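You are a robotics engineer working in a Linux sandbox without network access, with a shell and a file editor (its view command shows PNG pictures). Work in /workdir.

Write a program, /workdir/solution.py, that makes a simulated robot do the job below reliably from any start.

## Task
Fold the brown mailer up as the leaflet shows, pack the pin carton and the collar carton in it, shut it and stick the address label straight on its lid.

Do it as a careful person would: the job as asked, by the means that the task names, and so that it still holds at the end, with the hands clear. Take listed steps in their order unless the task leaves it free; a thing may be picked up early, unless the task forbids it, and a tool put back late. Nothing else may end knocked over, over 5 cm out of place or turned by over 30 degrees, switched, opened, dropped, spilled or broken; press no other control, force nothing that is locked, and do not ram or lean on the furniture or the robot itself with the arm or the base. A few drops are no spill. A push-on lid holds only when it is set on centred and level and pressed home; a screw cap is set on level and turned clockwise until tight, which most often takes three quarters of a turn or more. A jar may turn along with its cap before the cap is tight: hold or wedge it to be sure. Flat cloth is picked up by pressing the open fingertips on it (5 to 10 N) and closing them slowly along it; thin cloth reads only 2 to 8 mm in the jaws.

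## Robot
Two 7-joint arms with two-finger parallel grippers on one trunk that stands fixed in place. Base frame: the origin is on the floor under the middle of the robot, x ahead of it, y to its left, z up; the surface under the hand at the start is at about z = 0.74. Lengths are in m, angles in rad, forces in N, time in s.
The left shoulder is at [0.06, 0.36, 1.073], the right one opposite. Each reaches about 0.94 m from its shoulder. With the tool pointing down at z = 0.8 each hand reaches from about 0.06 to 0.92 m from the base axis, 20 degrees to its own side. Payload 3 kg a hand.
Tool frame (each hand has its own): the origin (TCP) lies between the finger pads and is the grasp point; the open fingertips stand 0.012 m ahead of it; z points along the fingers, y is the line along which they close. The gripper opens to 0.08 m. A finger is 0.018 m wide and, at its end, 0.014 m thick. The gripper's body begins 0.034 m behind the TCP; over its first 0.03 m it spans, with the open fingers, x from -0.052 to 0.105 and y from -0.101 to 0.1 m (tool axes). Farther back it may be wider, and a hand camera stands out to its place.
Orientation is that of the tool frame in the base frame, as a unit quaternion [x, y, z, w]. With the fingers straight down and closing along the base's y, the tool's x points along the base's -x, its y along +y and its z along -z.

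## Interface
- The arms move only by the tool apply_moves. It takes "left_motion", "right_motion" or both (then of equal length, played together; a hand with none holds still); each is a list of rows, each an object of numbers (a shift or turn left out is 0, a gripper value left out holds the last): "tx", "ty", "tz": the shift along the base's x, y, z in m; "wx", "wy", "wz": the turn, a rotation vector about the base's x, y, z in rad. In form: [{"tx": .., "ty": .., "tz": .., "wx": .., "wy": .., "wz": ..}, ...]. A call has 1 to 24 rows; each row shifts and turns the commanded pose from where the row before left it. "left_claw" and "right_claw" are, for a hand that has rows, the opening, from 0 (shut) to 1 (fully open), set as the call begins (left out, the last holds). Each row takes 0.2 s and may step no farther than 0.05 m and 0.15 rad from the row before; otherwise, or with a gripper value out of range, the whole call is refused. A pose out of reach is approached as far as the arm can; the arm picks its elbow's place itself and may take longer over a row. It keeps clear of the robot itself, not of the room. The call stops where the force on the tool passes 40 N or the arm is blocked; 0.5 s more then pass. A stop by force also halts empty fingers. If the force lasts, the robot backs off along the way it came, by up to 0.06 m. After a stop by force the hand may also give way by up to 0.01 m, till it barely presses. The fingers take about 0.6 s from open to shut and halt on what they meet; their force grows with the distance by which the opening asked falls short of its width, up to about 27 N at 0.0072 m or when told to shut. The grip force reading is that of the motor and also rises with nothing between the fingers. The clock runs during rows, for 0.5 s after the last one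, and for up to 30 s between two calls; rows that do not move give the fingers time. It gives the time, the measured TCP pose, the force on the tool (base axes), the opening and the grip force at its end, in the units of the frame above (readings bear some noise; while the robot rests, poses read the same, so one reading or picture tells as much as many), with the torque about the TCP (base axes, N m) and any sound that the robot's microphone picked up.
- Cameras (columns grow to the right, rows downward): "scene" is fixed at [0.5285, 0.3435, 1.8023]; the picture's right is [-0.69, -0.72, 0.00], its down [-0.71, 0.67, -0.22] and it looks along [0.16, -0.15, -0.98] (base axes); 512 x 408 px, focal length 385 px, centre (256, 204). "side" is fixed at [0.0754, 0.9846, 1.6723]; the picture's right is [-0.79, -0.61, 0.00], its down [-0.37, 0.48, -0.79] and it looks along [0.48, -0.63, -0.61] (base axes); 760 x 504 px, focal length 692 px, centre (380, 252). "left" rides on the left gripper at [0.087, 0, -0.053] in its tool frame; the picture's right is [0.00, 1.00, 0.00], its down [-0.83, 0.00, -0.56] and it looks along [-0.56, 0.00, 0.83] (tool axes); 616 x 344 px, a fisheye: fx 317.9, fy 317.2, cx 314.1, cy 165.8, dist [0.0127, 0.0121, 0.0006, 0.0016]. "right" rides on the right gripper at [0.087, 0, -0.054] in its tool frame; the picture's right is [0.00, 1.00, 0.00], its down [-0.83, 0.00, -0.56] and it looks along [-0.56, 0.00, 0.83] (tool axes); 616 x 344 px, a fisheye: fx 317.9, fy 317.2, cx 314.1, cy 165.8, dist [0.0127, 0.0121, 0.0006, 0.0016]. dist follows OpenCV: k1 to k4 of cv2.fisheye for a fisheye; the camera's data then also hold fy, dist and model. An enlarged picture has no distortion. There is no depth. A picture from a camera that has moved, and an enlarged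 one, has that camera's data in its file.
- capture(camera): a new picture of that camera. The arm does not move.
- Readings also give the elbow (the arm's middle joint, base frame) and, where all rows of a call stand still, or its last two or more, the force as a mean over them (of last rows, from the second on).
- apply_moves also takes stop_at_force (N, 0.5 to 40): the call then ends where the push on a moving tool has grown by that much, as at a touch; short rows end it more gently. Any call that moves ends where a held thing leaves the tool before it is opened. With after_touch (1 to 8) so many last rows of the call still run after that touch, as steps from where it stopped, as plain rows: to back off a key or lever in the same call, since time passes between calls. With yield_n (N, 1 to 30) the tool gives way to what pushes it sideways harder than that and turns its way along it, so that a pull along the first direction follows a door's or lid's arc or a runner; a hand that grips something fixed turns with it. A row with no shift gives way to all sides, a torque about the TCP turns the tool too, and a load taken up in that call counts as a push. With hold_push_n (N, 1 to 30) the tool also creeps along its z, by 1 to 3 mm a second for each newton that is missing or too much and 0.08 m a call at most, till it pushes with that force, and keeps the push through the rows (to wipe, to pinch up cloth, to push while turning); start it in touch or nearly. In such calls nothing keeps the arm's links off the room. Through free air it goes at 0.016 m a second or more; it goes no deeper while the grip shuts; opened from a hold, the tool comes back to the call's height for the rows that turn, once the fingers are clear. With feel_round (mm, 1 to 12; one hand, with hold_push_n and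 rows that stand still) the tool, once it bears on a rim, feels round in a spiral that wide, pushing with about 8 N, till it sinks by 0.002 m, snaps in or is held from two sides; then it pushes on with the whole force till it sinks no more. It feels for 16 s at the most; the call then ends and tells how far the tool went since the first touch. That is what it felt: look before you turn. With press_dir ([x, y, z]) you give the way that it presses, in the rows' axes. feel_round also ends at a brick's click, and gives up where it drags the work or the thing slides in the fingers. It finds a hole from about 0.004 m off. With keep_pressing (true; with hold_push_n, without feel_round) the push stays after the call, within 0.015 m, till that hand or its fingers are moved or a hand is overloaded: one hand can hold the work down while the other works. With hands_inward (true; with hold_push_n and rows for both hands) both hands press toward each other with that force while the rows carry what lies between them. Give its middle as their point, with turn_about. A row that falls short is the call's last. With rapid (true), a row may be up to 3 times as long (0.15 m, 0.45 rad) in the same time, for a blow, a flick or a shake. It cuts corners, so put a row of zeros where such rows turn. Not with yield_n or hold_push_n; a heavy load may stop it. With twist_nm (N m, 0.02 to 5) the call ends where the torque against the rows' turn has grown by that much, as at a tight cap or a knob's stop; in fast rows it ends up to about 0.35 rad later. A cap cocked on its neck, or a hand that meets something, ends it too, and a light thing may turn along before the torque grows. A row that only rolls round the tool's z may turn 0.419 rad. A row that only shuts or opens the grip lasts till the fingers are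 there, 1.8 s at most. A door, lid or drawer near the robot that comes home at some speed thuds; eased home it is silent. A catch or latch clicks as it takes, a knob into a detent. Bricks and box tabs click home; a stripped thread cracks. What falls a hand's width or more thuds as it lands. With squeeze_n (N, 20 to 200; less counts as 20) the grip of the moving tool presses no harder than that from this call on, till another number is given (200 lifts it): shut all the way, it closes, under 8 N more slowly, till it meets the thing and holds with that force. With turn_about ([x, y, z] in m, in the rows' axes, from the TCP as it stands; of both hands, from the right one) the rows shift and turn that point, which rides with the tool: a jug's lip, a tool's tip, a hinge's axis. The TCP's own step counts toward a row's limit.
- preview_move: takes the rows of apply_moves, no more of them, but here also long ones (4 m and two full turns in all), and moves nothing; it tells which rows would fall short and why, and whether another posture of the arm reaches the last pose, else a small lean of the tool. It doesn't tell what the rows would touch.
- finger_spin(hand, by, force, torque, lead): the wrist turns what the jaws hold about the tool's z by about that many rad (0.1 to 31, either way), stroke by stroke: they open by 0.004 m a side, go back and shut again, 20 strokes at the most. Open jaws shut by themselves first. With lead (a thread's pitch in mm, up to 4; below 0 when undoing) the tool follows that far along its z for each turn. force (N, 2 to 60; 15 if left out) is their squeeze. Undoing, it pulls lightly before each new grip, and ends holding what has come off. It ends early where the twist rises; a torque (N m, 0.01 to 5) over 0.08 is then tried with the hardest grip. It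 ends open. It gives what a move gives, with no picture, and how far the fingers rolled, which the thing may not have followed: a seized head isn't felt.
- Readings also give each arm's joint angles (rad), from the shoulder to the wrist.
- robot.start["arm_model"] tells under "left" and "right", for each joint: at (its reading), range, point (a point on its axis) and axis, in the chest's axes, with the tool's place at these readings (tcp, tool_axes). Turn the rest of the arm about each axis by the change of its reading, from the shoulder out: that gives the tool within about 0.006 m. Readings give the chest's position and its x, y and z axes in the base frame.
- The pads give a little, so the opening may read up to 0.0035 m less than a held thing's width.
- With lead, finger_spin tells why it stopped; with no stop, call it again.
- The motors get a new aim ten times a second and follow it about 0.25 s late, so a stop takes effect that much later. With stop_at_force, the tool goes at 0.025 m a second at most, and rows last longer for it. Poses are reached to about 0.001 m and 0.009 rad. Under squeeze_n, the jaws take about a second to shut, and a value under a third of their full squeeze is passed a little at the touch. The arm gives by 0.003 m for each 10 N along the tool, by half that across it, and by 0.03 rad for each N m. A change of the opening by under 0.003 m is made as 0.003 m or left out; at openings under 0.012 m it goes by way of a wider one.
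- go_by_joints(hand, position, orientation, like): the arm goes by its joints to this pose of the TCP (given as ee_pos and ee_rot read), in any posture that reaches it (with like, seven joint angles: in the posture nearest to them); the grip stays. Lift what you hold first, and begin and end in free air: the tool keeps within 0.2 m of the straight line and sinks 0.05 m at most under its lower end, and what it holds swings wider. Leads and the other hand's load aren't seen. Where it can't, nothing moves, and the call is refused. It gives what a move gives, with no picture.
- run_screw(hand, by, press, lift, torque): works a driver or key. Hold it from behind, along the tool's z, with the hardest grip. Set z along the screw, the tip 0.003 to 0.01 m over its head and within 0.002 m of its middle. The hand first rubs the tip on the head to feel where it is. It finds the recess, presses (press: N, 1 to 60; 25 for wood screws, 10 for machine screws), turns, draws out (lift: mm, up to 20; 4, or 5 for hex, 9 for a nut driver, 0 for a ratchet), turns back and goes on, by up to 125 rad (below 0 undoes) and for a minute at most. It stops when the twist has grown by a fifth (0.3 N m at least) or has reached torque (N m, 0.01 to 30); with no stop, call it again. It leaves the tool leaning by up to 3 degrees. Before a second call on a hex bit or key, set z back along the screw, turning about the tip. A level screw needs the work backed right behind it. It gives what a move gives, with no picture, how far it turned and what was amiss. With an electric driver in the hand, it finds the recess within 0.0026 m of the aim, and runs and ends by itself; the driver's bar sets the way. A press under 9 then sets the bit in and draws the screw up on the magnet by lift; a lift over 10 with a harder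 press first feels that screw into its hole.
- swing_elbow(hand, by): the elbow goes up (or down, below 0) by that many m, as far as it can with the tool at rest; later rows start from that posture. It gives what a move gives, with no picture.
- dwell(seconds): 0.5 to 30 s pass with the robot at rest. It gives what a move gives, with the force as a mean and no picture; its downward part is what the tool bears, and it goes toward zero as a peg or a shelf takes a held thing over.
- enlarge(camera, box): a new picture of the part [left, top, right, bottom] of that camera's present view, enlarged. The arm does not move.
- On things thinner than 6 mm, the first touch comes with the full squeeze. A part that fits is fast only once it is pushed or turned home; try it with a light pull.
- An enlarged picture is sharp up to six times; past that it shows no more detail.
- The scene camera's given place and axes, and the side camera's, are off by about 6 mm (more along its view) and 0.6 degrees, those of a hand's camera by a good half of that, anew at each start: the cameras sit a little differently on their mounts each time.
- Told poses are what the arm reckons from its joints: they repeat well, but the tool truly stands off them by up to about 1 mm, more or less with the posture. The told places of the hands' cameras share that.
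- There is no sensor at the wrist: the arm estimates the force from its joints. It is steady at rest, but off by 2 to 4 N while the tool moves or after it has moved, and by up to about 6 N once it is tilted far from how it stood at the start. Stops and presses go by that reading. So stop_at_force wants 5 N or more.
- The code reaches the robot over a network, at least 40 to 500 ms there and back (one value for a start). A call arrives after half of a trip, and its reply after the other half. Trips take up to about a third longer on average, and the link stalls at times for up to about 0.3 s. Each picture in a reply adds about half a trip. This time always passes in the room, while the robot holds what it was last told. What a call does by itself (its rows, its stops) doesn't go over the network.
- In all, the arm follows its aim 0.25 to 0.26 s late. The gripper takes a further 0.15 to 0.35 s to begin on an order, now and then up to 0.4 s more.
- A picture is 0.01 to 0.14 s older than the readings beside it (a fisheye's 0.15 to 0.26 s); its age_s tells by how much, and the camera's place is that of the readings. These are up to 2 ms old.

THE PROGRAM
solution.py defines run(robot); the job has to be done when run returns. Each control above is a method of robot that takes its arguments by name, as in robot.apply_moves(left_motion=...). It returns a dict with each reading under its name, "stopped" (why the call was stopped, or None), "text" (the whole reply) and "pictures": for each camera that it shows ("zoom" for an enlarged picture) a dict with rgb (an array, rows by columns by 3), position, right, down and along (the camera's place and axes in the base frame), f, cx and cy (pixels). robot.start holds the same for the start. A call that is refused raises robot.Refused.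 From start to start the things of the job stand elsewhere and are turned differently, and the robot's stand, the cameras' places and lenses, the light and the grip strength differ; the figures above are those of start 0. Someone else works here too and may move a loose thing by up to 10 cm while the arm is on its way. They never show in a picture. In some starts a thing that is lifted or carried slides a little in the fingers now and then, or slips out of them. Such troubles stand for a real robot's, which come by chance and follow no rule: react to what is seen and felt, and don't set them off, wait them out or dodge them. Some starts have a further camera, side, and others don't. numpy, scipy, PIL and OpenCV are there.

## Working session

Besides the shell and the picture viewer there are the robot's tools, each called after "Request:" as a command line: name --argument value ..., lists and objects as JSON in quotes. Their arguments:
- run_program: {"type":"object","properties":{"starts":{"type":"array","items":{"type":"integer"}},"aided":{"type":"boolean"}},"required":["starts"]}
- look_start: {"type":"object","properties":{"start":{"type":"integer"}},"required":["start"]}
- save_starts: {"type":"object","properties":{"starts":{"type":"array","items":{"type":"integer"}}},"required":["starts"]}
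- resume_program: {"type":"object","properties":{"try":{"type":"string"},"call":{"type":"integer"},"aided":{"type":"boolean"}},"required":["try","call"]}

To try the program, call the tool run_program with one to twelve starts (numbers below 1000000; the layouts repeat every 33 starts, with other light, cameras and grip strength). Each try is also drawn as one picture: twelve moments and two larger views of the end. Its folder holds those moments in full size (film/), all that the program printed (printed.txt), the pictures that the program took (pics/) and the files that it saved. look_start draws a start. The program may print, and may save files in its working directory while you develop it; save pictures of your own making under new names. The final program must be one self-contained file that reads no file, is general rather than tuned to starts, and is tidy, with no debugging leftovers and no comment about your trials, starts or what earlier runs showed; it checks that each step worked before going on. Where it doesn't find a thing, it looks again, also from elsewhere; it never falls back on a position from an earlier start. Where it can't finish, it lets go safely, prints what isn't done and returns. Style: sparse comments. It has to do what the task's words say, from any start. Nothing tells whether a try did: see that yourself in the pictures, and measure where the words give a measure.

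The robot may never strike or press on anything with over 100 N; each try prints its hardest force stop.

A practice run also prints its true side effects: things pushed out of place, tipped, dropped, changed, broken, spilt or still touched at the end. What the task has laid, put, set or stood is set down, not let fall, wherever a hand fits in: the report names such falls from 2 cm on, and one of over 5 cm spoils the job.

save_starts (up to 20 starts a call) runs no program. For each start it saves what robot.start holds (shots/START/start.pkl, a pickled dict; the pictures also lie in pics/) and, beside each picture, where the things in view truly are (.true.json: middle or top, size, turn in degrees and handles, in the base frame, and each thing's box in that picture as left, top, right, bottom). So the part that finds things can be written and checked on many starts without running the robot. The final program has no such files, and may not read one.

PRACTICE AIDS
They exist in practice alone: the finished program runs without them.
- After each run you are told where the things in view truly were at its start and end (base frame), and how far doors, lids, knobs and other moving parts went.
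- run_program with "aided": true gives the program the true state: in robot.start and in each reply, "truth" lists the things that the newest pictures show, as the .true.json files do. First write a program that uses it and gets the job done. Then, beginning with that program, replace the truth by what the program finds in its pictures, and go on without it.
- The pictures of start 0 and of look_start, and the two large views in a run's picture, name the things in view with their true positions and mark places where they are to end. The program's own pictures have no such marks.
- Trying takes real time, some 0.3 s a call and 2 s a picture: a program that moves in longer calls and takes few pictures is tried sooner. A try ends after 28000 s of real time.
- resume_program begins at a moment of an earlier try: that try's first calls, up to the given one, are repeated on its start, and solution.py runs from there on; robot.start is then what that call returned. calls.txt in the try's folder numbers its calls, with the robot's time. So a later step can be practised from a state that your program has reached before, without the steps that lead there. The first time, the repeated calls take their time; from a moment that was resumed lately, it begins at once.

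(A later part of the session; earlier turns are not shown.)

```bash
cd /workdir; cat src/a_motion.py src/b_model.py
```

```text
import itertools
import math

import cv2
import numpy as np
from scipy.optimize import least_squares
from scipy.spatial.transform import Rotation as Rot

HANDS = ("left", "right")
OTHER = {"left": "right", "right": "left"}

TABLE_Z = 740
TRAVEL_Z = 1060

# Points of the hand in the tool frame (mm).
TIP = (0, 0, 12)
TIP_AHEAD = (-9, 0, 12)  # fingertip edge on the side away from the camera
TIP_BEHIND = (9, 0, 12)


class Failed(Exception):
    """The job can't go on."""


class Mishap(Exception):
    """A step went wrong and may be tried again."""


def cos(a):
    return math.cos(math.radians(a))


def sin(a):
    return math.sin(math.radians(a))


def wrap(a):
    return (a + 180) % 360 - 180


def rot(axis, a):
    return Rot.from_euler(axis, a, degrees=True)


def hand_rot(camera, lean=0.0, towards=None):
    """Fingers down, camera at this bearing, wrist leant towards a bearing (the camera's by default)."""
    towards = camera if towards is None else towards
    tilt = Rot.from_rotvec(math.radians(lean) * np.array([-sin(towards), cos(towards), 0]))
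    return tilt * rot("z", camera) * rot("x", 180)


class Frame:
    """A level frame on the table; all lengths in this program are in mm, angles in degrees."""

    def __init__(self, x, y, z, yaw):
        self.origin = np.array([x, y, z], float)
        self.yaw = yaw
        self.rot = rot("z", yaw)

    def point(self, p):
        return self.origin + self.rot.apply(np.asarray(p, float))

    def local(self, p):
        return self.rot.inv().apply(np.asarray(p, float) - self.origin)

    def pose(self, p, q, at=TIP):
        """The tool pose that puts the hand's point `at` on p."""
        q = self.rot * q
        return self.point(p) - q.apply(np.asarray(at, float)), q


WORLD = Frame(0, 0, 0, 0)


class Chain:
    """One arm's joints. It tells from which posture a path keeps clear of their ends."""

    def __init__(self, start, hand):
        model = start["arm_model"][hand]
        chest, axes = np.array(start["chest position"]), np.array(start["chest axes"])
        self.outward = 1 if hand == "left" else -1
        self.zero, self.range = np.array(model["at"]), np.array(model["range"])
        self.points = chest + np.array(model["point"]) @ axes
        self.axes = np.array(model["axis"]) @ axes
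        self.axes /= np.linalg.norm(self.axes, axis=1)[:, None]
        self.tcp, self.tool = chest + np.array(model["tcp"]) @ axes, (np.array(model["tool_axes"]) @ axes).T

    def forward(self, joints):
        turn, shift, points, axes = np.eye(3), np.zeros(3), [], []
        for point, axis, by in zip(self.points, self.axes, joints - self.zero):
            points.append(turn @ point + shift)
            axes.append(turn @ axis)
            step = cv2.Rodrigues(axes[-1] * by)[0]
            turn, shift = step @ turn, step @ (shift - points[-1]) + points[-1]
        return turn @ self.tcp + shift, turn @ self.tool, np.array(points), np.array(axes)

    def jacobian(self, joints):
        tcp, tool, points, axes = self.forward(joints)
        return tcp, tool, np.vstack([np.cross(axes, tcp - points).T, 0.3 * axes.T])

    def follow(self, joints, poses):
        """The joint angles along a path, each step taken with the least joint motion; None if out of reach."""
        trace = []
        for p, q in poses:
            for _ in range(80):
                tcp, tool, J = self.jacobian(joints)
                error = np.r_[p / 1000 - tcp, 0.3 * cv2.Rodrigues(q.as_matrix() @ tool.T)[0].ravel()]
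                size = np.linalg.norm(error)
                if size < 0.002:
                    break
                joints = joints + J.T @ np.linalg.solve(J @ J.T + 1e-4 * np.eye(6), error * min(1, 0.03 / size))
                trace.append(joints)
            else:
                return None
        return np.array(trace or [joints])

    def brought_to(self, joints, p):
        """The pose and the joints once the shoulder and the elbow have brought the tool to this point."""
        for _ in range(20):
            tcp, tool, J = self.jacobian(joints)
            step = np.r_[0.5 * np.linalg.pinv(J[:3, :4], 0.02) @ (p / 1000 - tcp), 0, 0, 0]
            joints = np.clip(joints + step, self.range[:, 0] + 0.1, self.range[:, 1] - 0.1)
        return (1000 * tcp, Rot.from_matrix(tool)), joints

    def swings(self, pose, wrist):
        """The postures that the arm passes through as its elbow swings with the tool held at this pose."""
        p, q = pose
        reach = p / 1000 - self.points[0]
        seed = np.array([math.atan2(reach[1], reach[0]), 0.3, 0, 2, wrist, 1, -0.8])
        _, tool, _, axes = self.forward(seed)
        roll = (Rot.align_vectors([tool[:, 2]], [q.apply([0, 0, 1])])[0] * q).apply([1, 0, 0]) @ tool
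        seed[6] += math.atan2(roll[1], roll[0]) * np.sign(axes[6] @ tool[:, 2])
        first = self.follow(seed, [pose])
        if first is None:
            return
        yield first[-1]
        for sign in (1, -1):
            joints, way = first[-1], sign * np.linalg.svd(self.jacobian(first[-1])[2])[2][-1]
            for _ in range(8):
                free = np.linalg.svd(self.jacobian(joints)[2])[2][-1]
                way = free * np.sign(free @ way)
                trace = self.follow(joints + 0.35 * way, [pose])
                if trace is None:
                    break
                joints = trace[-1]
                yield joints

    def postures(self, poses, level=False):
        """(merit, joints) for the first pose, the roomiest for the whole path first."""
        found = []
        for wrist in (0, -2, 2) if level else (0,):
            for joints in self.swings(poses[0], wrist):
                joints = joints - 2 * np.pi * np.round((joints - self.range.mean(1)) / (2 * np.pi))
                trace = self.follow(joints, poses)
                if trace is not None and min(self.forward(j)[2][3][2] for j in trace[::4]) > 1.05:
                    room = min((trace - self.range[:, 0]).min(), (self.range[:, 1] - trace).min(), 0.5)
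                    if room > 0.03:
                        twist = 0.05 * abs(joints[2]) + (0 if level else 0.1 * np.abs(trace[:, 4]).max())
                        found.append((room - twist, joints))
        return sorted(found, key=lambda f: -f[0])


class Arms:
    def __init__(self, robot):
        self.robot = robot
        self.last = robot.start
        self.chains = {hand: Chain(robot.start, hand) for hand in HANDS}
        self.aim = {}
        self.clicks = 0
        self.laden = set()
        self.pushes = {}
        self.latest = "left"
        self.sync(*HANDS)

    def pose(self, hand):
        return np.array(self.last[hand + "_ee_pos"]) * 1000, Rot.from_quat(self.last[hand + "_ee_rot"])

    def at(self, hand, point=TIP):
        p, q = self.pose(hand)
        return p + q.apply(np.asarray(point, float))

    def force(self, hand):
        return np.array(self.last[hand + "_contact_force"])

    def width(self, hand):
        return self.last[hand + "_grip_width"] * 1000

    def sync(self, *hands):
        for hand in hands:
            self.aim[hand] = self.pose(hand)

    def latest_first(self):
        return self.latest, OTHER[self.latest]

    def rows(self, paths, speed, spin):
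        rows = {hand: [] for hand in paths}
        now = dict(self.aim)
        for i in range(max(map(len, paths.values()))):
            steps = {}
            for hand, path in paths.items():
                p, q = path[min(i, len(path) - 1)]
                steps[hand] = np.r_[(p - now[hand][0]) / 1000, (q * now[hand][1].inv()).as_rotvec()]
                now[hand] = (p, q)
            seconds = max(max(1000 * np.linalg.norm(s[:3]) / speed, math.degrees(np.linalg.norm(s[3:])) / spin)
                          for s in steps.values())
            n = max(1, math.ceil(seconds / 0.2 - 1e-6))
            for hand, s in steps.items():
                rows[hand] += [dict(zip(("tx", "ty", "tz", "wx", "wy", "wz"), map(float, s / n)))] * n
        return rows, now

    def move(self, paths, speed=200, spin=40, rest=0, jaws=None, **options):
        """Runs each hand through its poses. False if the move was stopped."""
        paths = {hand: path if isinstance(path, list) else [path] for hand, path in paths.items()}
        rows, end = self.rows(paths, speed, spin)
        self.latest = next(iter(paths))
        self.pushes = {hand: force for hand, force in self.pushes.items() if hand not in paths}
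        for hand, opening in (jaws or {}).items():
            options[hand + "_claw"] = float(np.clip(opening / 80, 0, 1))
        rows = {hand: r + [{"tx": 0.0}] * rest for hand, r in rows.items()}
        for i in range(0, len(next(iter(rows.values()))), 24):
            chunk = {hand + "_motion": r[i:i + 24] for hand, r in rows.items()}
            self.last = self.robot.apply_moves(**chunk, **options)
            self.clicks += sum(line.startswith("heard") and "click" in line for line in self.last["text"].splitlines())
            if self.last["stopped"] or "out of reach" in self.last["text"]:
                self.sync(*paths)
                return False
        self.aim = end
        return True

    def go(self, hand, path, jaws=None, **options):
        """A move that has to go through. Card that springs out of the jaws ends a call, but does no harm."""
        path = path if isinstance(path, list) else [path]
        for _ in range(4):
            if self.move({hand: path}, jaws=None if jaws is None else {hand: jaws}, **options):
                return
            if "left the tool" not in (self.last["stopped"] or "") or hand in self.laden:
                break
            path = path[np.argmin([np.linalg.norm(p - self.aim[hand][0]) for p, _ in path]):]
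        raise Mishap(f"the {hand} hand was stopped")

    def entry(self, hand, pose):
        """A pose with the fingers down, high over this one and within easy reach."""
        p, q = pose
        shoulder = 1000 * self.chains[hand].points[0][:2]
        out = p[:2] - shoulder
        return (np.r_[shoulder + out * min(1, 690 / np.linalg.norm(out)), TRAVEL_Z],
                Rot.align_vectors([[0, 0, -1]], [q.apply([0, 0, 1])])[0] * q)

    def ready(self, hand, poses, level=False):
        """Goes, high over everything, to a posture that suits these poses; it ends over the first.

        With level, the hand works lying down and goes straight to the first pose, with its wrist either way up.
        """
        p, q = self.aim[hand]
        if p[2] < TRAVEL_Z - (140 if level else 40):
            self.move({hand: (self.entry(hand, (p, q))[0], q)})
        if not level and poses[0][0][2] < TRAVEL_Z - 20:
            poses = [self.entry(hand, poses[0])] + poses
        for _, joints in self.chains[hand].postures(poses, level)[:12:2]:
            if self.by_joints(hand, poses[0], joints) or self.in_hops(hand, poses[0], joints):
                return
        raise Mishap(f"the {hand} arm can't reach its work")

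    def by_joints(self, hand, pose, joints):
        try:
            self.last = self.robot.go_by_joints(hand=hand, position=(pose[0] / 1000).tolist(),
                                                orientation=pose[1].as_quat().tolist(), like=joints.tolist())
        except self.robot.Refused:
            return False
        self.sync(hand)
        return True

    def in_hops(self, hand, pose, joints):
        """Changes the posture bit by bit, so that the fingertips keep to a straight line."""
        chain, p, first = self.chains[hand], self.pose(hand)[0], np.array(self.last[hand + "_joint angles"])
        for t in np.linspace(0, 1, 3 + int(np.abs(joints - first).max() / 0.7))[1:-1]:
            self.by_joints(hand, *chain.brought_to(first + t * (joints - first), p + t * (pose[0] - p)))
        return self.by_joints(hand, pose, joints)

    def reaches(self, hand, poses):
        return bool(self.chains[hand].postures([self.entry(hand, poses[0])] + poses))

    def shifted(self, hand, by):
        p, q = self.aim[hand]
        return p + by, q

    def open(self, hand, opening):
        self.laden.discard(hand)
        self.move({hand: self.aim[hand]}, rest=4, jaws={hand: opening})
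        self.sync(hand)

    def pinch(self, hand):
        for _ in range(2):
            if self.move({hand: self.aim[hand]}, rest=7, jaws={hand: 0}, squeeze_n=20):
                break
        return self.width(hand)

    def wait(self, seconds):
        self.last = self.robot.dwell(seconds=seconds)

    def touch_down(self, hand, depth, level):
        """Sinks until the hand bears on something, which has to be at about this level."""
        self.sync(hand)
        for _ in range(3):
            if self.move({hand: self.shifted(hand, [0, 0, -depth])}, speed=6, stop_at_force=6):
                break
            if "limit" in (self.last["stopped"] or "") and OTHER[hand] in self.pushes:  # a jolt ends the other's push
                self.press(OTHER[hand], self.pushes[OTHER[hand]])
            lowest = min(self.at(hand, edge)[2] for edge in (TIP_AHEAD, TIP_BEHIND))
            if lowest < level + 2.2:
                return
            depth = lowest - level + 5
        raise Mishap(f"the {hand} hand didn't land where it should")

    def press(self, hand, force):
        self.move({hand: self.aim[hand]}, rest=8, hold_push_n=force, keep_pressing=True, press_dir=[0, 0, -1])
        self.pushes[hand] = force

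    def rise(self, hand, by):
        self.sync(hand)
        self.move({hand: self.shifted(hand, [0, 0, by])}, speed=100)
        self.sync(hand)

    def withdraw(self, hand):
        """Lets go of whatever the hand pinches and backs out along its fingers."""
        self.sync(hand)
        if self.aim[hand][0][2] < TRAVEL_Z - 40:
            self.open(hand, max(self.width(hand) + 12, 30))
            self.move({hand: self.shifted(hand, self.aim[hand][1].apply([0, 0, -70]))}, speed=60)


# The mailer's frame: x along the front wall, y towards the lid, the origin under the middle of the base.
HALF_X, HALF_Y = 88.2, 51.4
EAR_X, WING_X = 85, 77
FRONT_Y, LID_Y, TUCK_Y, END_Y = 115, 114.5, 214.2, 272
TOP_X, INNER_X, END_X = 151.3, 158.1, 220
HEIGHT = 64.6

CARTONS = {"pin carton": (86, 48, 20), "collar carton": (70, 44, 19)}
LABEL = (56, 76)
FEEDER = (120, 118, 75)
LABEL_TO_FEEDER = 45
LABEL_X = 17


def mirrored(half):
    return half + [(-x, y) for x, y in reversed(half)]


def slab(outline, low, high):
    return np.array([(x, y, z) for z in (low, high) for x, y in outline], float)


def block(width, depth, low, high):
    return slab(mirrored([(width / 2, -depth / 2), (width / 2, depth / 2)]), low, high)


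def make_panels():
    """name: (parent, a point of the crease, the way out from it, outline), all on the flat blank."""
    panels = {
        "base": (None, None, None, mirrored([(HALF_X, -HALF_Y), (HALF_X, HALF_Y)])),
        "front": ("base", (0, -HALF_Y), (0, -1), mirrored([(EAR_X, -HALF_Y), (EAR_X, -FRONT_Y)])),
        "back": ("base", (0, HALF_Y), (0, 1), mirrored([(EAR_X, HALF_Y), (EAR_X, LID_Y)])),
        "lid": ("back", (0, LID_Y), (0, 1), mirrored([(WING_X, LID_Y), (WING_X, TUCK_Y)])),
        "tuck": ("lid", (0, TUCK_Y), (0, 1),
                 mirrored([(72.7, TUCK_Y), (72.7, 251), (70, 261.5), (62.5, 269), (52, END_Y)])),
    }
    ear = [(EAR_X, 54), (133, 54), (133, 96.5), (108, 112), (EAR_X, 113)]
    wing = [(WING_X, 116), (95, 122), (109, 132), (121, 145), (131.5, 160), (131.5, 190), (WING_X, 208.5)]
    for s in (-1, 1):
        def side(points):
            return [(s * x, y) for x, y in points]

        def strip(x0, y0, x1, y1):
            return side([(x0, -y0), (x1, -y1), (x1, y1), (x0, y0)])

        panels.update({
            ("front ear", s): ("front", (s * EAR_X, 0), (s, 0), side([(x, -y) for x, y in ear])),
            ("back ear", s): ("back", (s * EAR_X, 0), (s, 0), side(ear)),
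            ("wing", s): ("lid", (s * WING_X, 0), (s, 0), side(wing)),
            ("outer", s): ("base", (s * HALF_X, 0), (s, 0), strip(HALF_X, 53.5, TOP_X, 53.5)),
            ("top", s): (("outer", s), (s * TOP_X, 0), (s, 0), strip(TOP_X, 50.5, INNER_X, 50.5)),
            ("inner", s): (("top", s), (s * INNER_X, 0), (s, 0), strip(INNER_X, 49, END_X, 46.7)),
        })
    return panels


PANELS = make_panels()


def mailer_pieces(frame, folds):
    """The corners of each panel of the mailer with these fold angles."""
    placed, pieces = {None: (frame.rot.as_matrix(), frame.origin)}, []
    for name, (parent, crease, out, outline) in PANELS.items():
        turn, shift = placed[parent]
        if folds.get(name):
            pivot = np.array([*crease, 1.5])
            fold = cv2.Rodrigues(math.radians(folds[name]) * np.array([out[1], -out[0], 0]))[0]
            turn, shift = turn @ fold, shift + turn @ (pivot - fold @ pivot)
        placed[name] = turn, shift
        pieces.append(slab(outline, 0, 3) @ turn.T + shift)
    return pieces


class Mailer(Frame):
    """The mailer's frame with its fold angles."""

    def __init__(self, x, y, yaw, folds):
        super().__init__(x, y, TABLE_Z, yaw)
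        self.pieces = mailer_pieces(self, folds)

    def height(self, panel):
        return self.pieces[list(PANELS).index(panel)][:, 2].max() - TABLE_Z


def carton_pieces(name, frame):
    length, width, height = CARTONS[name]
    return [frame.point(block(length, width, 0, height))]
```

```bash
cd /workdir; cat src/c_sight.py src/d_plan.py
```

```text
CAMERAS = ("scene",) + HANDS
MAP_STEP = 3
MAP_CORNER = np.array([230, -620])
MAP = MAP_CORNER + MAP_STEP * np.stack(np.mgrid[:310, :530], -1)


def cells(points):
    """The map's (rows, columns) under these points."""
    index = np.round((np.asarray(points)[..., :2] - MAP_CORNER) / MAP_STEP).astype(int)
    return tuple(np.moveaxis(np.clip(index, 0, np.array(MAP.shape[:2]) - 1), -1, 0))


def grown(mask, by):
    size = 2 * round(abs(by)) + 1
    change = cv2.dilate if by > 0 else cv2.erode
    return change(mask.astype(np.uint8), cv2.getStructuringElement(cv2.MORPH_ELLIPSE, (size, size))) > 0


def filled(loops, shape):
    mask = np.zeros(shape, np.uint8)
    for loop in loops:
        cv2.fillPoly(mask, [np.round(np.clip(loop, -9000, 9000) * 16).astype(np.int32)], 1, shift=4)
    return mask > 0


def on_map(pieces):
    hulls = [cv2.convexHull(piece[:, :2].astype(np.float32))[:, 0] for piece in pieces]
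    return filled([(hull - MAP_CORNER)[:, ::-1] / MAP_STEP for hull in hulls], MAP.shape[:2])


def sample(image, pixels, beyond=0):
    return cv2.remap(image.astype(np.float32), pixels.astype(np.float32), None, cv2.INTER_LINEAR,
                     borderMode=cv2.BORDER_CONSTANT, borderValue=beyond)


class View:
    """A picture, sorted by colour, and its camera. `mount` is that camera's error, as a shift and a turn."""

    def __init__(self, picture, mount):
        self.mount = mount
        self.position = 1000 * np.array(picture["position"])
        self.axes = np.array([picture[k] for k in ("right", "down", "along")])
        self.focal = np.array([picture["f"], picture.get("fy", picture["f"])])
        self.centre = np.array([picture["cx"], picture["cy"]]) - 0.5
        self.fisheye = picture["dist"] if picture.get("model") == "fisheye" else None
        self.shape = picture["rgb"].shape[:2]
        r, g, b = cv2.split(cv2.GaussianBlur(picture["rgb"].astype(np.float32), (0, 0), 0.8))
        red, yellow = (r - g) / (r + g + b + 30), (g - b) / (r + g + b + 30)
        table = (red < -0.1) & (yellow > 0.02)
        table = table if table.any() else ~table
        yellow -= 0.8 * np.clip(np.median(yellow[table]) - 0.07, -0.03, 0.03)
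        self.green = (red < -0.06) & (yellow > 0.01)
        self.brown = (red > 0.012) & (yellow > 0.056)
        self.blue = (red < -0.04) & (yellow < -0.02)
        self.dark = ~self.green & (g < 1.1 * np.median(g[table]))
        bright = (b > min(1.6 * np.median(b[table]), 190)) & ~self.green
        loops = cv2.findContours(bright.astype(np.uint8), cv2.RETR_EXTERNAL, cv2.CHAIN_APPROX_SIMPLE)[0]
        self.white = filled([loop[:, 0] for loop in loops], self.shape)
        ground = self.green | self.brown
        # For each kind of thing: a value that rises across its edge, its own pixels and those around it.
        self.kinds = {"card": (2 * g - r - b, self.brown, self.green),
                      "carton": (abs(r - g) + g - b, ~ground, ground),
                      "label": (-b, self.white, ~self.white)}

    def rays(self, points):
        turn = cv2.Rodrigues(np.radians(self.mount[3:]))[0]
        return ((points - self.position) @ self.axes.T - self.mount[:3]) @ turn

    def project(self, points):
        rays = self.rays(points)
        if self.fisheye is None:
            return rays[..., :2] / np.maximum(rays[..., 2:], 1) * self.focal + self.centre
        off = np.linalg.norm(rays[..., :2], axis=-1, keepdims=True) + 1e-9
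        angle = np.minimum(np.arctan2(off, rays[..., 2:]), 1.5)
        angle = angle * np.polyval([*self.fisheye[::-1], 1], angle ** 2)
        return rays[..., :2] / off * angle * self.focal + self.centre

    def mapped(self, image, z=TABLE_Z, beyond=0):
        return sample(image, self.project(np.dstack([MAP, np.full(MAP.shape[:2], z)])), beyond)

    def cast(self, pieces, z):
        """The pieces as this camera sees them against a level plane."""
        return [self.position + (p - self.position) * (z - self.position[2]) / (p[:, 2:] - self.position[2])
                for p in pieces]

    def outline(self, pieces, step=5):
        """Points along each convex piece's outline, as weights of the corners, and the mask of the whole."""
        corners, first, loops = np.vstack(pieces), 0, []
        unit = np.eye(len(corners))
        for piece in pieces:
            rays = self.rays(piece)
            if rays[:, 2].min() > 10:
                hull = first + cv2.convexHull((rays[:, :2] / rays[:, 2:]).astype(np.float32), returnPoints=False)[:, 0]
                loops.append([(unit[i] + (unit[j] - unit[i]) * t, unit[j] - unit[i])
                              for i, j in zip(hull, np.roll(hull, -1))
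                              for t in np.linspace(0, 1, 1 + int(np.linalg.norm(corners[j] - corners[i]) / step + 0.9))[:-1]])
            first += len(piece)
        mask = filled([self.project(np.array([w for w, _ in loop]) @ corners) for loop in loops if loop], self.shape)
        pairs = [(w, way) for loop in loops for w, way in loop if w.max() < 1]
        return np.array(pairs).reshape(-1, 2, len(corners)), mask

    def edges(self, pieces, kind, reach):
        """Where the thing's edges are seen within reach of its outline: weights, pixels and normals (mm a pixel)."""
        pairs, mask = self.outline(pieces)
        if not len(pairs):
            return pairs[:, 0], np.zeros((0, 2)), np.zeros((0, 2))
        points, ways = np.moveaxis(pairs @ np.vstack(pieces), 1, 0)
        pixels = self.project(points)
        normals = (self.project(points + 0.01 * ways) - pixels)[:, ::-1] * [1, -1]
        normals /= np.linalg.norm(normals, axis=1, keepdims=True) + 1e-12
        scale = np.linalg.norm(points - self.position, axis=1, keepdims=True) / self.focal[0]
        offsets = np.linspace(-1, 1, 49) * np.maximum(reach / scale, 2)

        def along(image, further):
            return sample(image, pixels[:, None] + (offsets + further)[..., None] * normals[:, None])

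        rising, own, around = self.kinds[kind]
        gap = np.maximum(2.5, 3 / scale)
        strength = (along(rising, 1) - along(rising, -1)) * (along(own, -gap) > 0.5) * (along(around, gap) > 0.5)
        best = strength.argmax(1)
        keep = (strength.max(1) > 6) & (best % 48 > 0) & (along(mask, 1.5 + gap / 2)[:, 24:].max(1) < 0.5)
        found = pixels + offsets[np.arange(len(best)), best][:, None] * normals
        return pairs[keep, 0], found[keep], (normals * scale)[keep]

    def misfit(self, pieces):
        """The area, in mm2, of card that lies outside the mailer's model and of table that shows inside it."""
        mask = self.outline(pieces)[1]
        scale = np.linalg.norm(pieces[0].mean(0) - self.position) / self.focal[0]
        parts = cv2.connectedComponents(self.brown.astype(np.uint8))[1]
        card = np.isin(parts, parts[mask & self.brown])
        wrong = (card & ~grown(mask, 1 + 4 / scale)) | (self.green & grown(mask, -1 - 4 / scale))
        return grown(grown(wrong, -2 / scale), 2 / scale).sum() * scale ** 2


def fit(views, kind, shape, guess, spread, reaches=(14, 8, 4, 3)):
    """Lays the outline of shape(values) on the edges seen. Gives the values and the length that agrees."""
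    values = np.array(guess, float)
    for reach in reaches:
        edges = [view.edges(shape(values), kind, reach) for view in views]

        def errors(trial):
            corners = np.vstack(shape(trial))
            return np.concatenate([((view.project(weights @ corners) - found) * normals).sum(1)
                                   for view, (weights, found, normals) in zip(views, edges)]
                                  + [(trial - guess) / spread])

        values = least_squares(errors, values, bounds=(guess - 3.5 * spread, guess + 3.5 * spread), loss="cauchy",
                               f_scale=reach / 4, x_scale=spread, max_nfev=12).x
    return values, 5 * (np.abs(errors(values)[:-len(values)]) < 1.5).sum()


def search(view, z, yaws, stencil, place, radius, own, around, allowed=1):
    """The best (score, x, y, yaw) within radius of a place; stencil(frame) gives the thing's mask and its rim's."""
    best = (0, *place, 0)
    allowed = allowed * (np.linalg.norm(MAP - place, axis=2) < radius)
    layers = view.mapped(own, z), view.mapped(around, z)
    for yaw in yaws:
        masks = stencil(Frame(*place, TABLE_Z, yaw))
        left, top, width, height = cv2.boundingRect((masks[0] | masks[1]).astype(np.uint8))
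        row, column = np.clip(np.subtract(cells(place), (top, left)), 0, (height - 1, width - 1)).tolist()
        score = allowed
        for layer, mask in zip(layers, masks):
            kernel = mask[top:top + height, left:left + width].astype(np.float32)
            score = score * cv2.filter2D(layer, -1, kernel / max(kernel.sum(), 1), anchor=(column, row),
                                         borderType=cv2.BORDER_CONSTANT)
        cell = np.unravel_index(score.argmax(), score.shape)
        best = max(best, (score[cell], *(place + MAP[cell] - MAP[top + row, left + column]), yaw))
    return best


def frame_at(values, z=TABLE_Z):
    return Frame(values[0], values[1], z, values[2])


def spot_mailer(view, folds, near=None):
    """(score, x, y, yaw), roughly."""
    def stencil(frame):
        inside = on_map(view.cast(mailer_pieces(frame, folds), TABLE_Z))
        return inside, grown(inside, 8) & ~inside

    if near is None:
        return search(view, TABLE_Z, range(-180, 180, 4), stencil, np.array([650, 50]), 500, view.brown, ~view.brown)
    yaws = near.yaw + np.arange(-36, 37, 4)
    return search(view, TABLE_Z, yaws, stencil, near.origin[:2], 160, view.brown, ~view.brown)


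def measure_mailer(views, folds, near):
    """The mailer as it is seen, with about these folds, and the area that it leaves unexplained."""
    def mailer(values):
        return Mailer(*values[:3], dict(zip(folds, values[3:])))

    _, *place = max(spot_mailer(view, folds, near) for view in views)
    spread = np.array([50, 50, 20] + [1 if name[0] in ("outer", "top") else 3 for name in folds])
    values, length = fit(views, "card", lambda v: mailer(v).pieces, place + list(folds.values()), spread,
                         (24, 14, 8, 4, 3))
    box = mailer(values)
    return box, np.mean([view.misfit(box.pieces) for view in views]) if length > 300 else math.inf


def spot_carton(view, name, near=None, radius=160):
    """The carton's frame, or None."""
    def stencil(frame):
        inside = on_map(view.cast(carton_pieces(name, frame), z))
        return inside, grown(inside, 6) & ~grown(inside, 3)

    z = TABLE_Z + 10
    ground = view.green | view.brown
    blue = cv2.blur(view.mapped(view.blue, z), (21, 21)) > 0.03
    place, radius = (np.array([650, 400]), 600) if near is None else (near.origin[:2], radius)
    score, *values = search(view, z, range(0, 180, 10), stencil, place, radius, ~ground, ground,
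                            blue == (name == "collar carton"))
    if score > 0.75:
        values, length = fit([view], "carton", lambda v: carton_pieces(name, frame_at(v)), values,
                             np.array([20, 20, 20]), (10, 6, 3))
        if length > 110:
            return frame_at(values)
    return None


def carton_in_hand(view, name, pose):
    """How far the carton has slid towards the camera and downwards, and its tilt; None if it isn't seen."""
    length, width, height = CARTONS[name]

    def shape(values):
        corners = block(length, width, 22 - height, 22) + [values[0] - 12, 0, values[1]]
        return [pose[0] + (pose[1] * rot("y", values[2])).apply(corners)]

    fits = [fit([view], "carton", shape, guess, np.array([10, 4, 15]), (10, 6, 3, 2))
            for guess in ((0, 0, 0), (-12, 0, 0), (12, 0, 0))]
    values, agreed = max(fits, key=lambda f: f[1])
    note(f"in hand {values} {agreed}")
    return values if agreed > 40 else None


def carton_inside(view, name, box, x):
    length, width, height = CARTONS[name]
    top = view.outline([box.point(block(width - 16, length - 30, height + 2, height + 3) + [x, 0, 0])])[1]
    note(f"inside {(~view.green & ~view.brown)[top].mean():.2f}")
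    return (~view.green & ~view.brown)[top].mean() > 0.6


def spot_label(view, near=None):
    """The frame of the label on its feeder, with y from the free end to the feeder, or None."""
    def stencil(frame):
        inside = on_map([frame.point(block(*LABEL, 0, 0))])
        return inside, on_map([frame.point(block(*FEEDER[:2], 0, 0) + [0, LABEL_TO_FEEDER, 0])]) & ~grown(inside, 1)

    z = TABLE_Z + FEEDER[2]
    place, radius = (np.array([650, -200]), 420) if near is None else (near.origin[:2], 160)
    score, *values = search(view, z, range(-180, 180, 8), stencil, place, radius, view.white, view.dark)
    if score > 0.65:
        values, length = fit([view], "label", lambda v: [frame_at(v, z).point(block(*LABEL, 0, 0))], values,
                             np.array([20, 20, 20]), (8, 5, 3))
        if length > 110:
            return frame_at(values, z)
    return None


def label_in_hand(views, pinch, depth, pitch):
    """(x, y, yaw) by which the label is off in a pinch at this frame, this far from its middle; None if unseen."""
    def shape(values):
        corners = block(*LABEL, 0, 0) + [values[0], values[1] + depth, 0]
        return [pinch.point((rot("x", -values[3]) * rot("z", values[2])).apply(corners))]

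    values, agreed = fit(views, "label", shape, (0, 0, 0, pitch + 4), np.array([5, 3, 8, 4]), (14, 8, 5, 3))
    note(f"label in hand {values} {agreed}")
    return values[:3] if agreed > 120 else None


def label_on_lid(views, box):
    """The label's (x, y, yaw) on the shut mailer, or None."""
    def shape(values):
        return [box.point(frame_at(values, HEIGHT).point(block(*LABEL, 0, 0)))]

    values, agreed = fit(views, "label", shape, (LABEL_X, 0, 0), np.array([20, 20, 20]), (20, 10, 5, 3))
    return values if agreed > 200 else None


class Eyes:
    def __init__(self, robot):
        self.robot = robot
        self.mounts = np.zeros((len(CAMERAS), 6))
        self.scene = self.view("scene")

    def view(self, camera):
        return View(self.robot.capture(camera=camera)["pictures"][camera], self.mounts[CAMERAS.index(camera)])

    def close_up(self, point, radius):
        """The scene camera's picture, enlarged about this point."""
        height, width = self.scene.shape
        half = radius * self.scene.focal[0] / np.linalg.norm(point - self.scene.position)
        middle = np.clip(self.scene.project(point), 20, (width - 20, height - 20))
        box = np.clip(np.r_[middle - half, middle + half], 0, (width, height) * 2)
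        picture = self.robot.enlarge(camera="scene", box=box.astype(int).tolist())["pictures"]["zoom"]
        return View(picture, self.scene.mount)

    def calibrate(self, views, blank):
        """Takes the cameras' errors from their views of the flat blank, and gives its frame."""
        def shape(values):
            self.mounts[:] = values[3:].reshape(-1, 6)
            return mailer_pieces(frame_at(values), {})

        guess = np.r_[blank.origin[:2], blank.yaw, np.zeros(self.mounts.size)]
        spread = np.r_[50, 50, 20, [6, 6, 10, 0.6, 0.6, 0.6], [3, 3, 3, 0.35, 0.35, 0.35] * 2]
        values, length = fit(views, "card", shape, guess, spread, (24, 14, 8, 4, 3))
        return frame_at(values) if length > 1500 else None


def rectangle(x0, x1, y0, y1):
    return np.array([(x0, y0, 0), (x1, y0, 0), (x1, y1, 0), (x0, y1, 0)], float)


def rim(pieces, step=15):
    """Points along the outlines of these pieces, seen from above."""
    points = []
    for piece in pieces:
        hull = cv2.convexHull(piece[:, :2].astype(np.float32))[:, 0]
        for a, b in zip(hull, np.roll(hull, -1, 0)):
            points += list(np.linspace(a, b, 2 + int(np.linalg.norm(b - a) / step))[:-1])
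    return np.array(points) @ [1, 1j]


def placed(points, places):
    """Points (as complex numbers) of a frame at each of these (x, y, yaw)."""
    places = np.asarray(places, float)
    return (places[..., :2] @ [1, 1j])[..., None] + np.exp(1j * np.radians(places[..., 2:])) * points


def place_of(frame):
    return np.r_[frame.origin[:2], frame.yaw]


FLAT_BLANK = mailer_pieces(WORLD, {})
HAND_RIM = rim([rectangle(-32, 32, -100, 100), rectangle(-52, 105, -20, 20)])

# What the mailer and the hands take up while the long walls are raised, and after that.
FIRST_ROOM = rim(FLAT_BLANK + [rectangle(-105, 105, -255, 0)])
SECOND_ROOM = rim([rectangle(-285, 285, -165, 140), rectangle(-316, 316, -80, 65), rectangle(-360, 360, -78, -42)])


class Table:
    """The table's front edge, and how far each spot is from the things that have to stay where they are."""

    def __init__(self, views, loose, fixed):
        green = np.max([view.mapped(view.green) for view in views], 0) > 0.5
        parts, sizes = cv2.connectedComponentsWithStats(grown(green, -2).astype(np.uint8))[1:3]
        top = grown(parts == 1 + sizes[1:, cv2.CC_STAT_AREA].argmax(), 2)
        self.edge = np.percentile(MAP[top.argmax(0), 0, 0][top.any(0)], 25)
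        taken = ~top & ~grown(on_map(loose), 5) & (MAP[..., 0] > self.edge + 20)
        taken = (grown(grown(taken, -4), 4) | on_map(fixed)).astype(np.uint8)
        self.room = MAP_STEP * (cv2.distanceTransform(1 - taken, cv2.DIST_L2, 5)
                                - cv2.distanceTransform(taken, cv2.DIST_L2, 5))

    def clearance(self, points, places):
        spots = placed(points, places)
        return self.room[cells(np.stack([spots.real, spots.imag], -1))].min(-1)

    def work_place(self, room, yaw, xs, y):
        """The frame, as near as may be to the first of xs and to y, at which this much room is free."""
        places = np.array([(x, side, yaw) for x in xs for side in np.arange(-60, 330, 10)])
        cost = (np.hypot(places[:, 0] - xs[0], places[:, 1] - y)
                + np.maximum(20 - self.clearance(room, places), 0) ** 2)
        return frame_at(places[cost.argmin()])

    def free_spot(self, beyond, others):
        """A place for a carton, to the left of this y and clear of the other cartons."""
        places = np.array([(x, y, 180) for x in self.edge + np.arange(75, 320, 15) for y in beyond + np.arange(0, 150, 25)])
        near = np.min([np.linalg.norm(places[:, :2] - other.origin[:2], axis=1) for other in others], 0)
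        cost = (np.hypot(places[:, 0] - 480, 2 * (places[:, 1] - beyond)) + np.maximum(130 - near, 0) ** 2
                + np.maximum(20 - self.clearance(rim([rectangle(-50, 50, -60, 60)]), places), 0) ** 2)
        return frame_at(places[cost.argmin()])

    def route(self, pieces, pivot, start, goal):
        """Places along a way from start to goal: over to a roomy spot, round about the pivot, and on."""
        def line(a, b):
            length = np.linalg.norm((np.subtract(b, a)) * [1, 1, 3])
            return np.linspace(a, b, 2 + int(length / 12))[1:]

        points, first, last = rim(pieces) - 1j * pivot, start.point([0, pivot, 0])[:2], goal.point([0, pivot, 0])[:2]
        spots = [first, last] + [(x, y) for x in self.edge + np.arange(130, 300, 20) for y in range(-100, 400, 25)]
        turn = wrap(goal.yaw - start.yaw)
        ways = [np.vstack([[(*first, start.yaw)], line((*first, start.yaw), (*spot, start.yaw)),
                           line((*spot, start.yaw), (*spot, yaw)), line((*spot, yaw), (*last, yaw))])
                for spot in spots if spot[0] > self.edge + 75
                for yaw in {start.yaw + turn, start.yaw + turn - 360 * np.sign(turn) * (abs(turn) > 120)}]
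        way = min(ways, key=lambda w: len(w) + (np.maximum(20 - self.clearance(points, w), 0) ** 2).sum() / 40)
        origins = placed(np.array([-1j * pivot]), way)[:, 0]
        return np.c_[origins.real, origins.imag, way[:, 2]]
```

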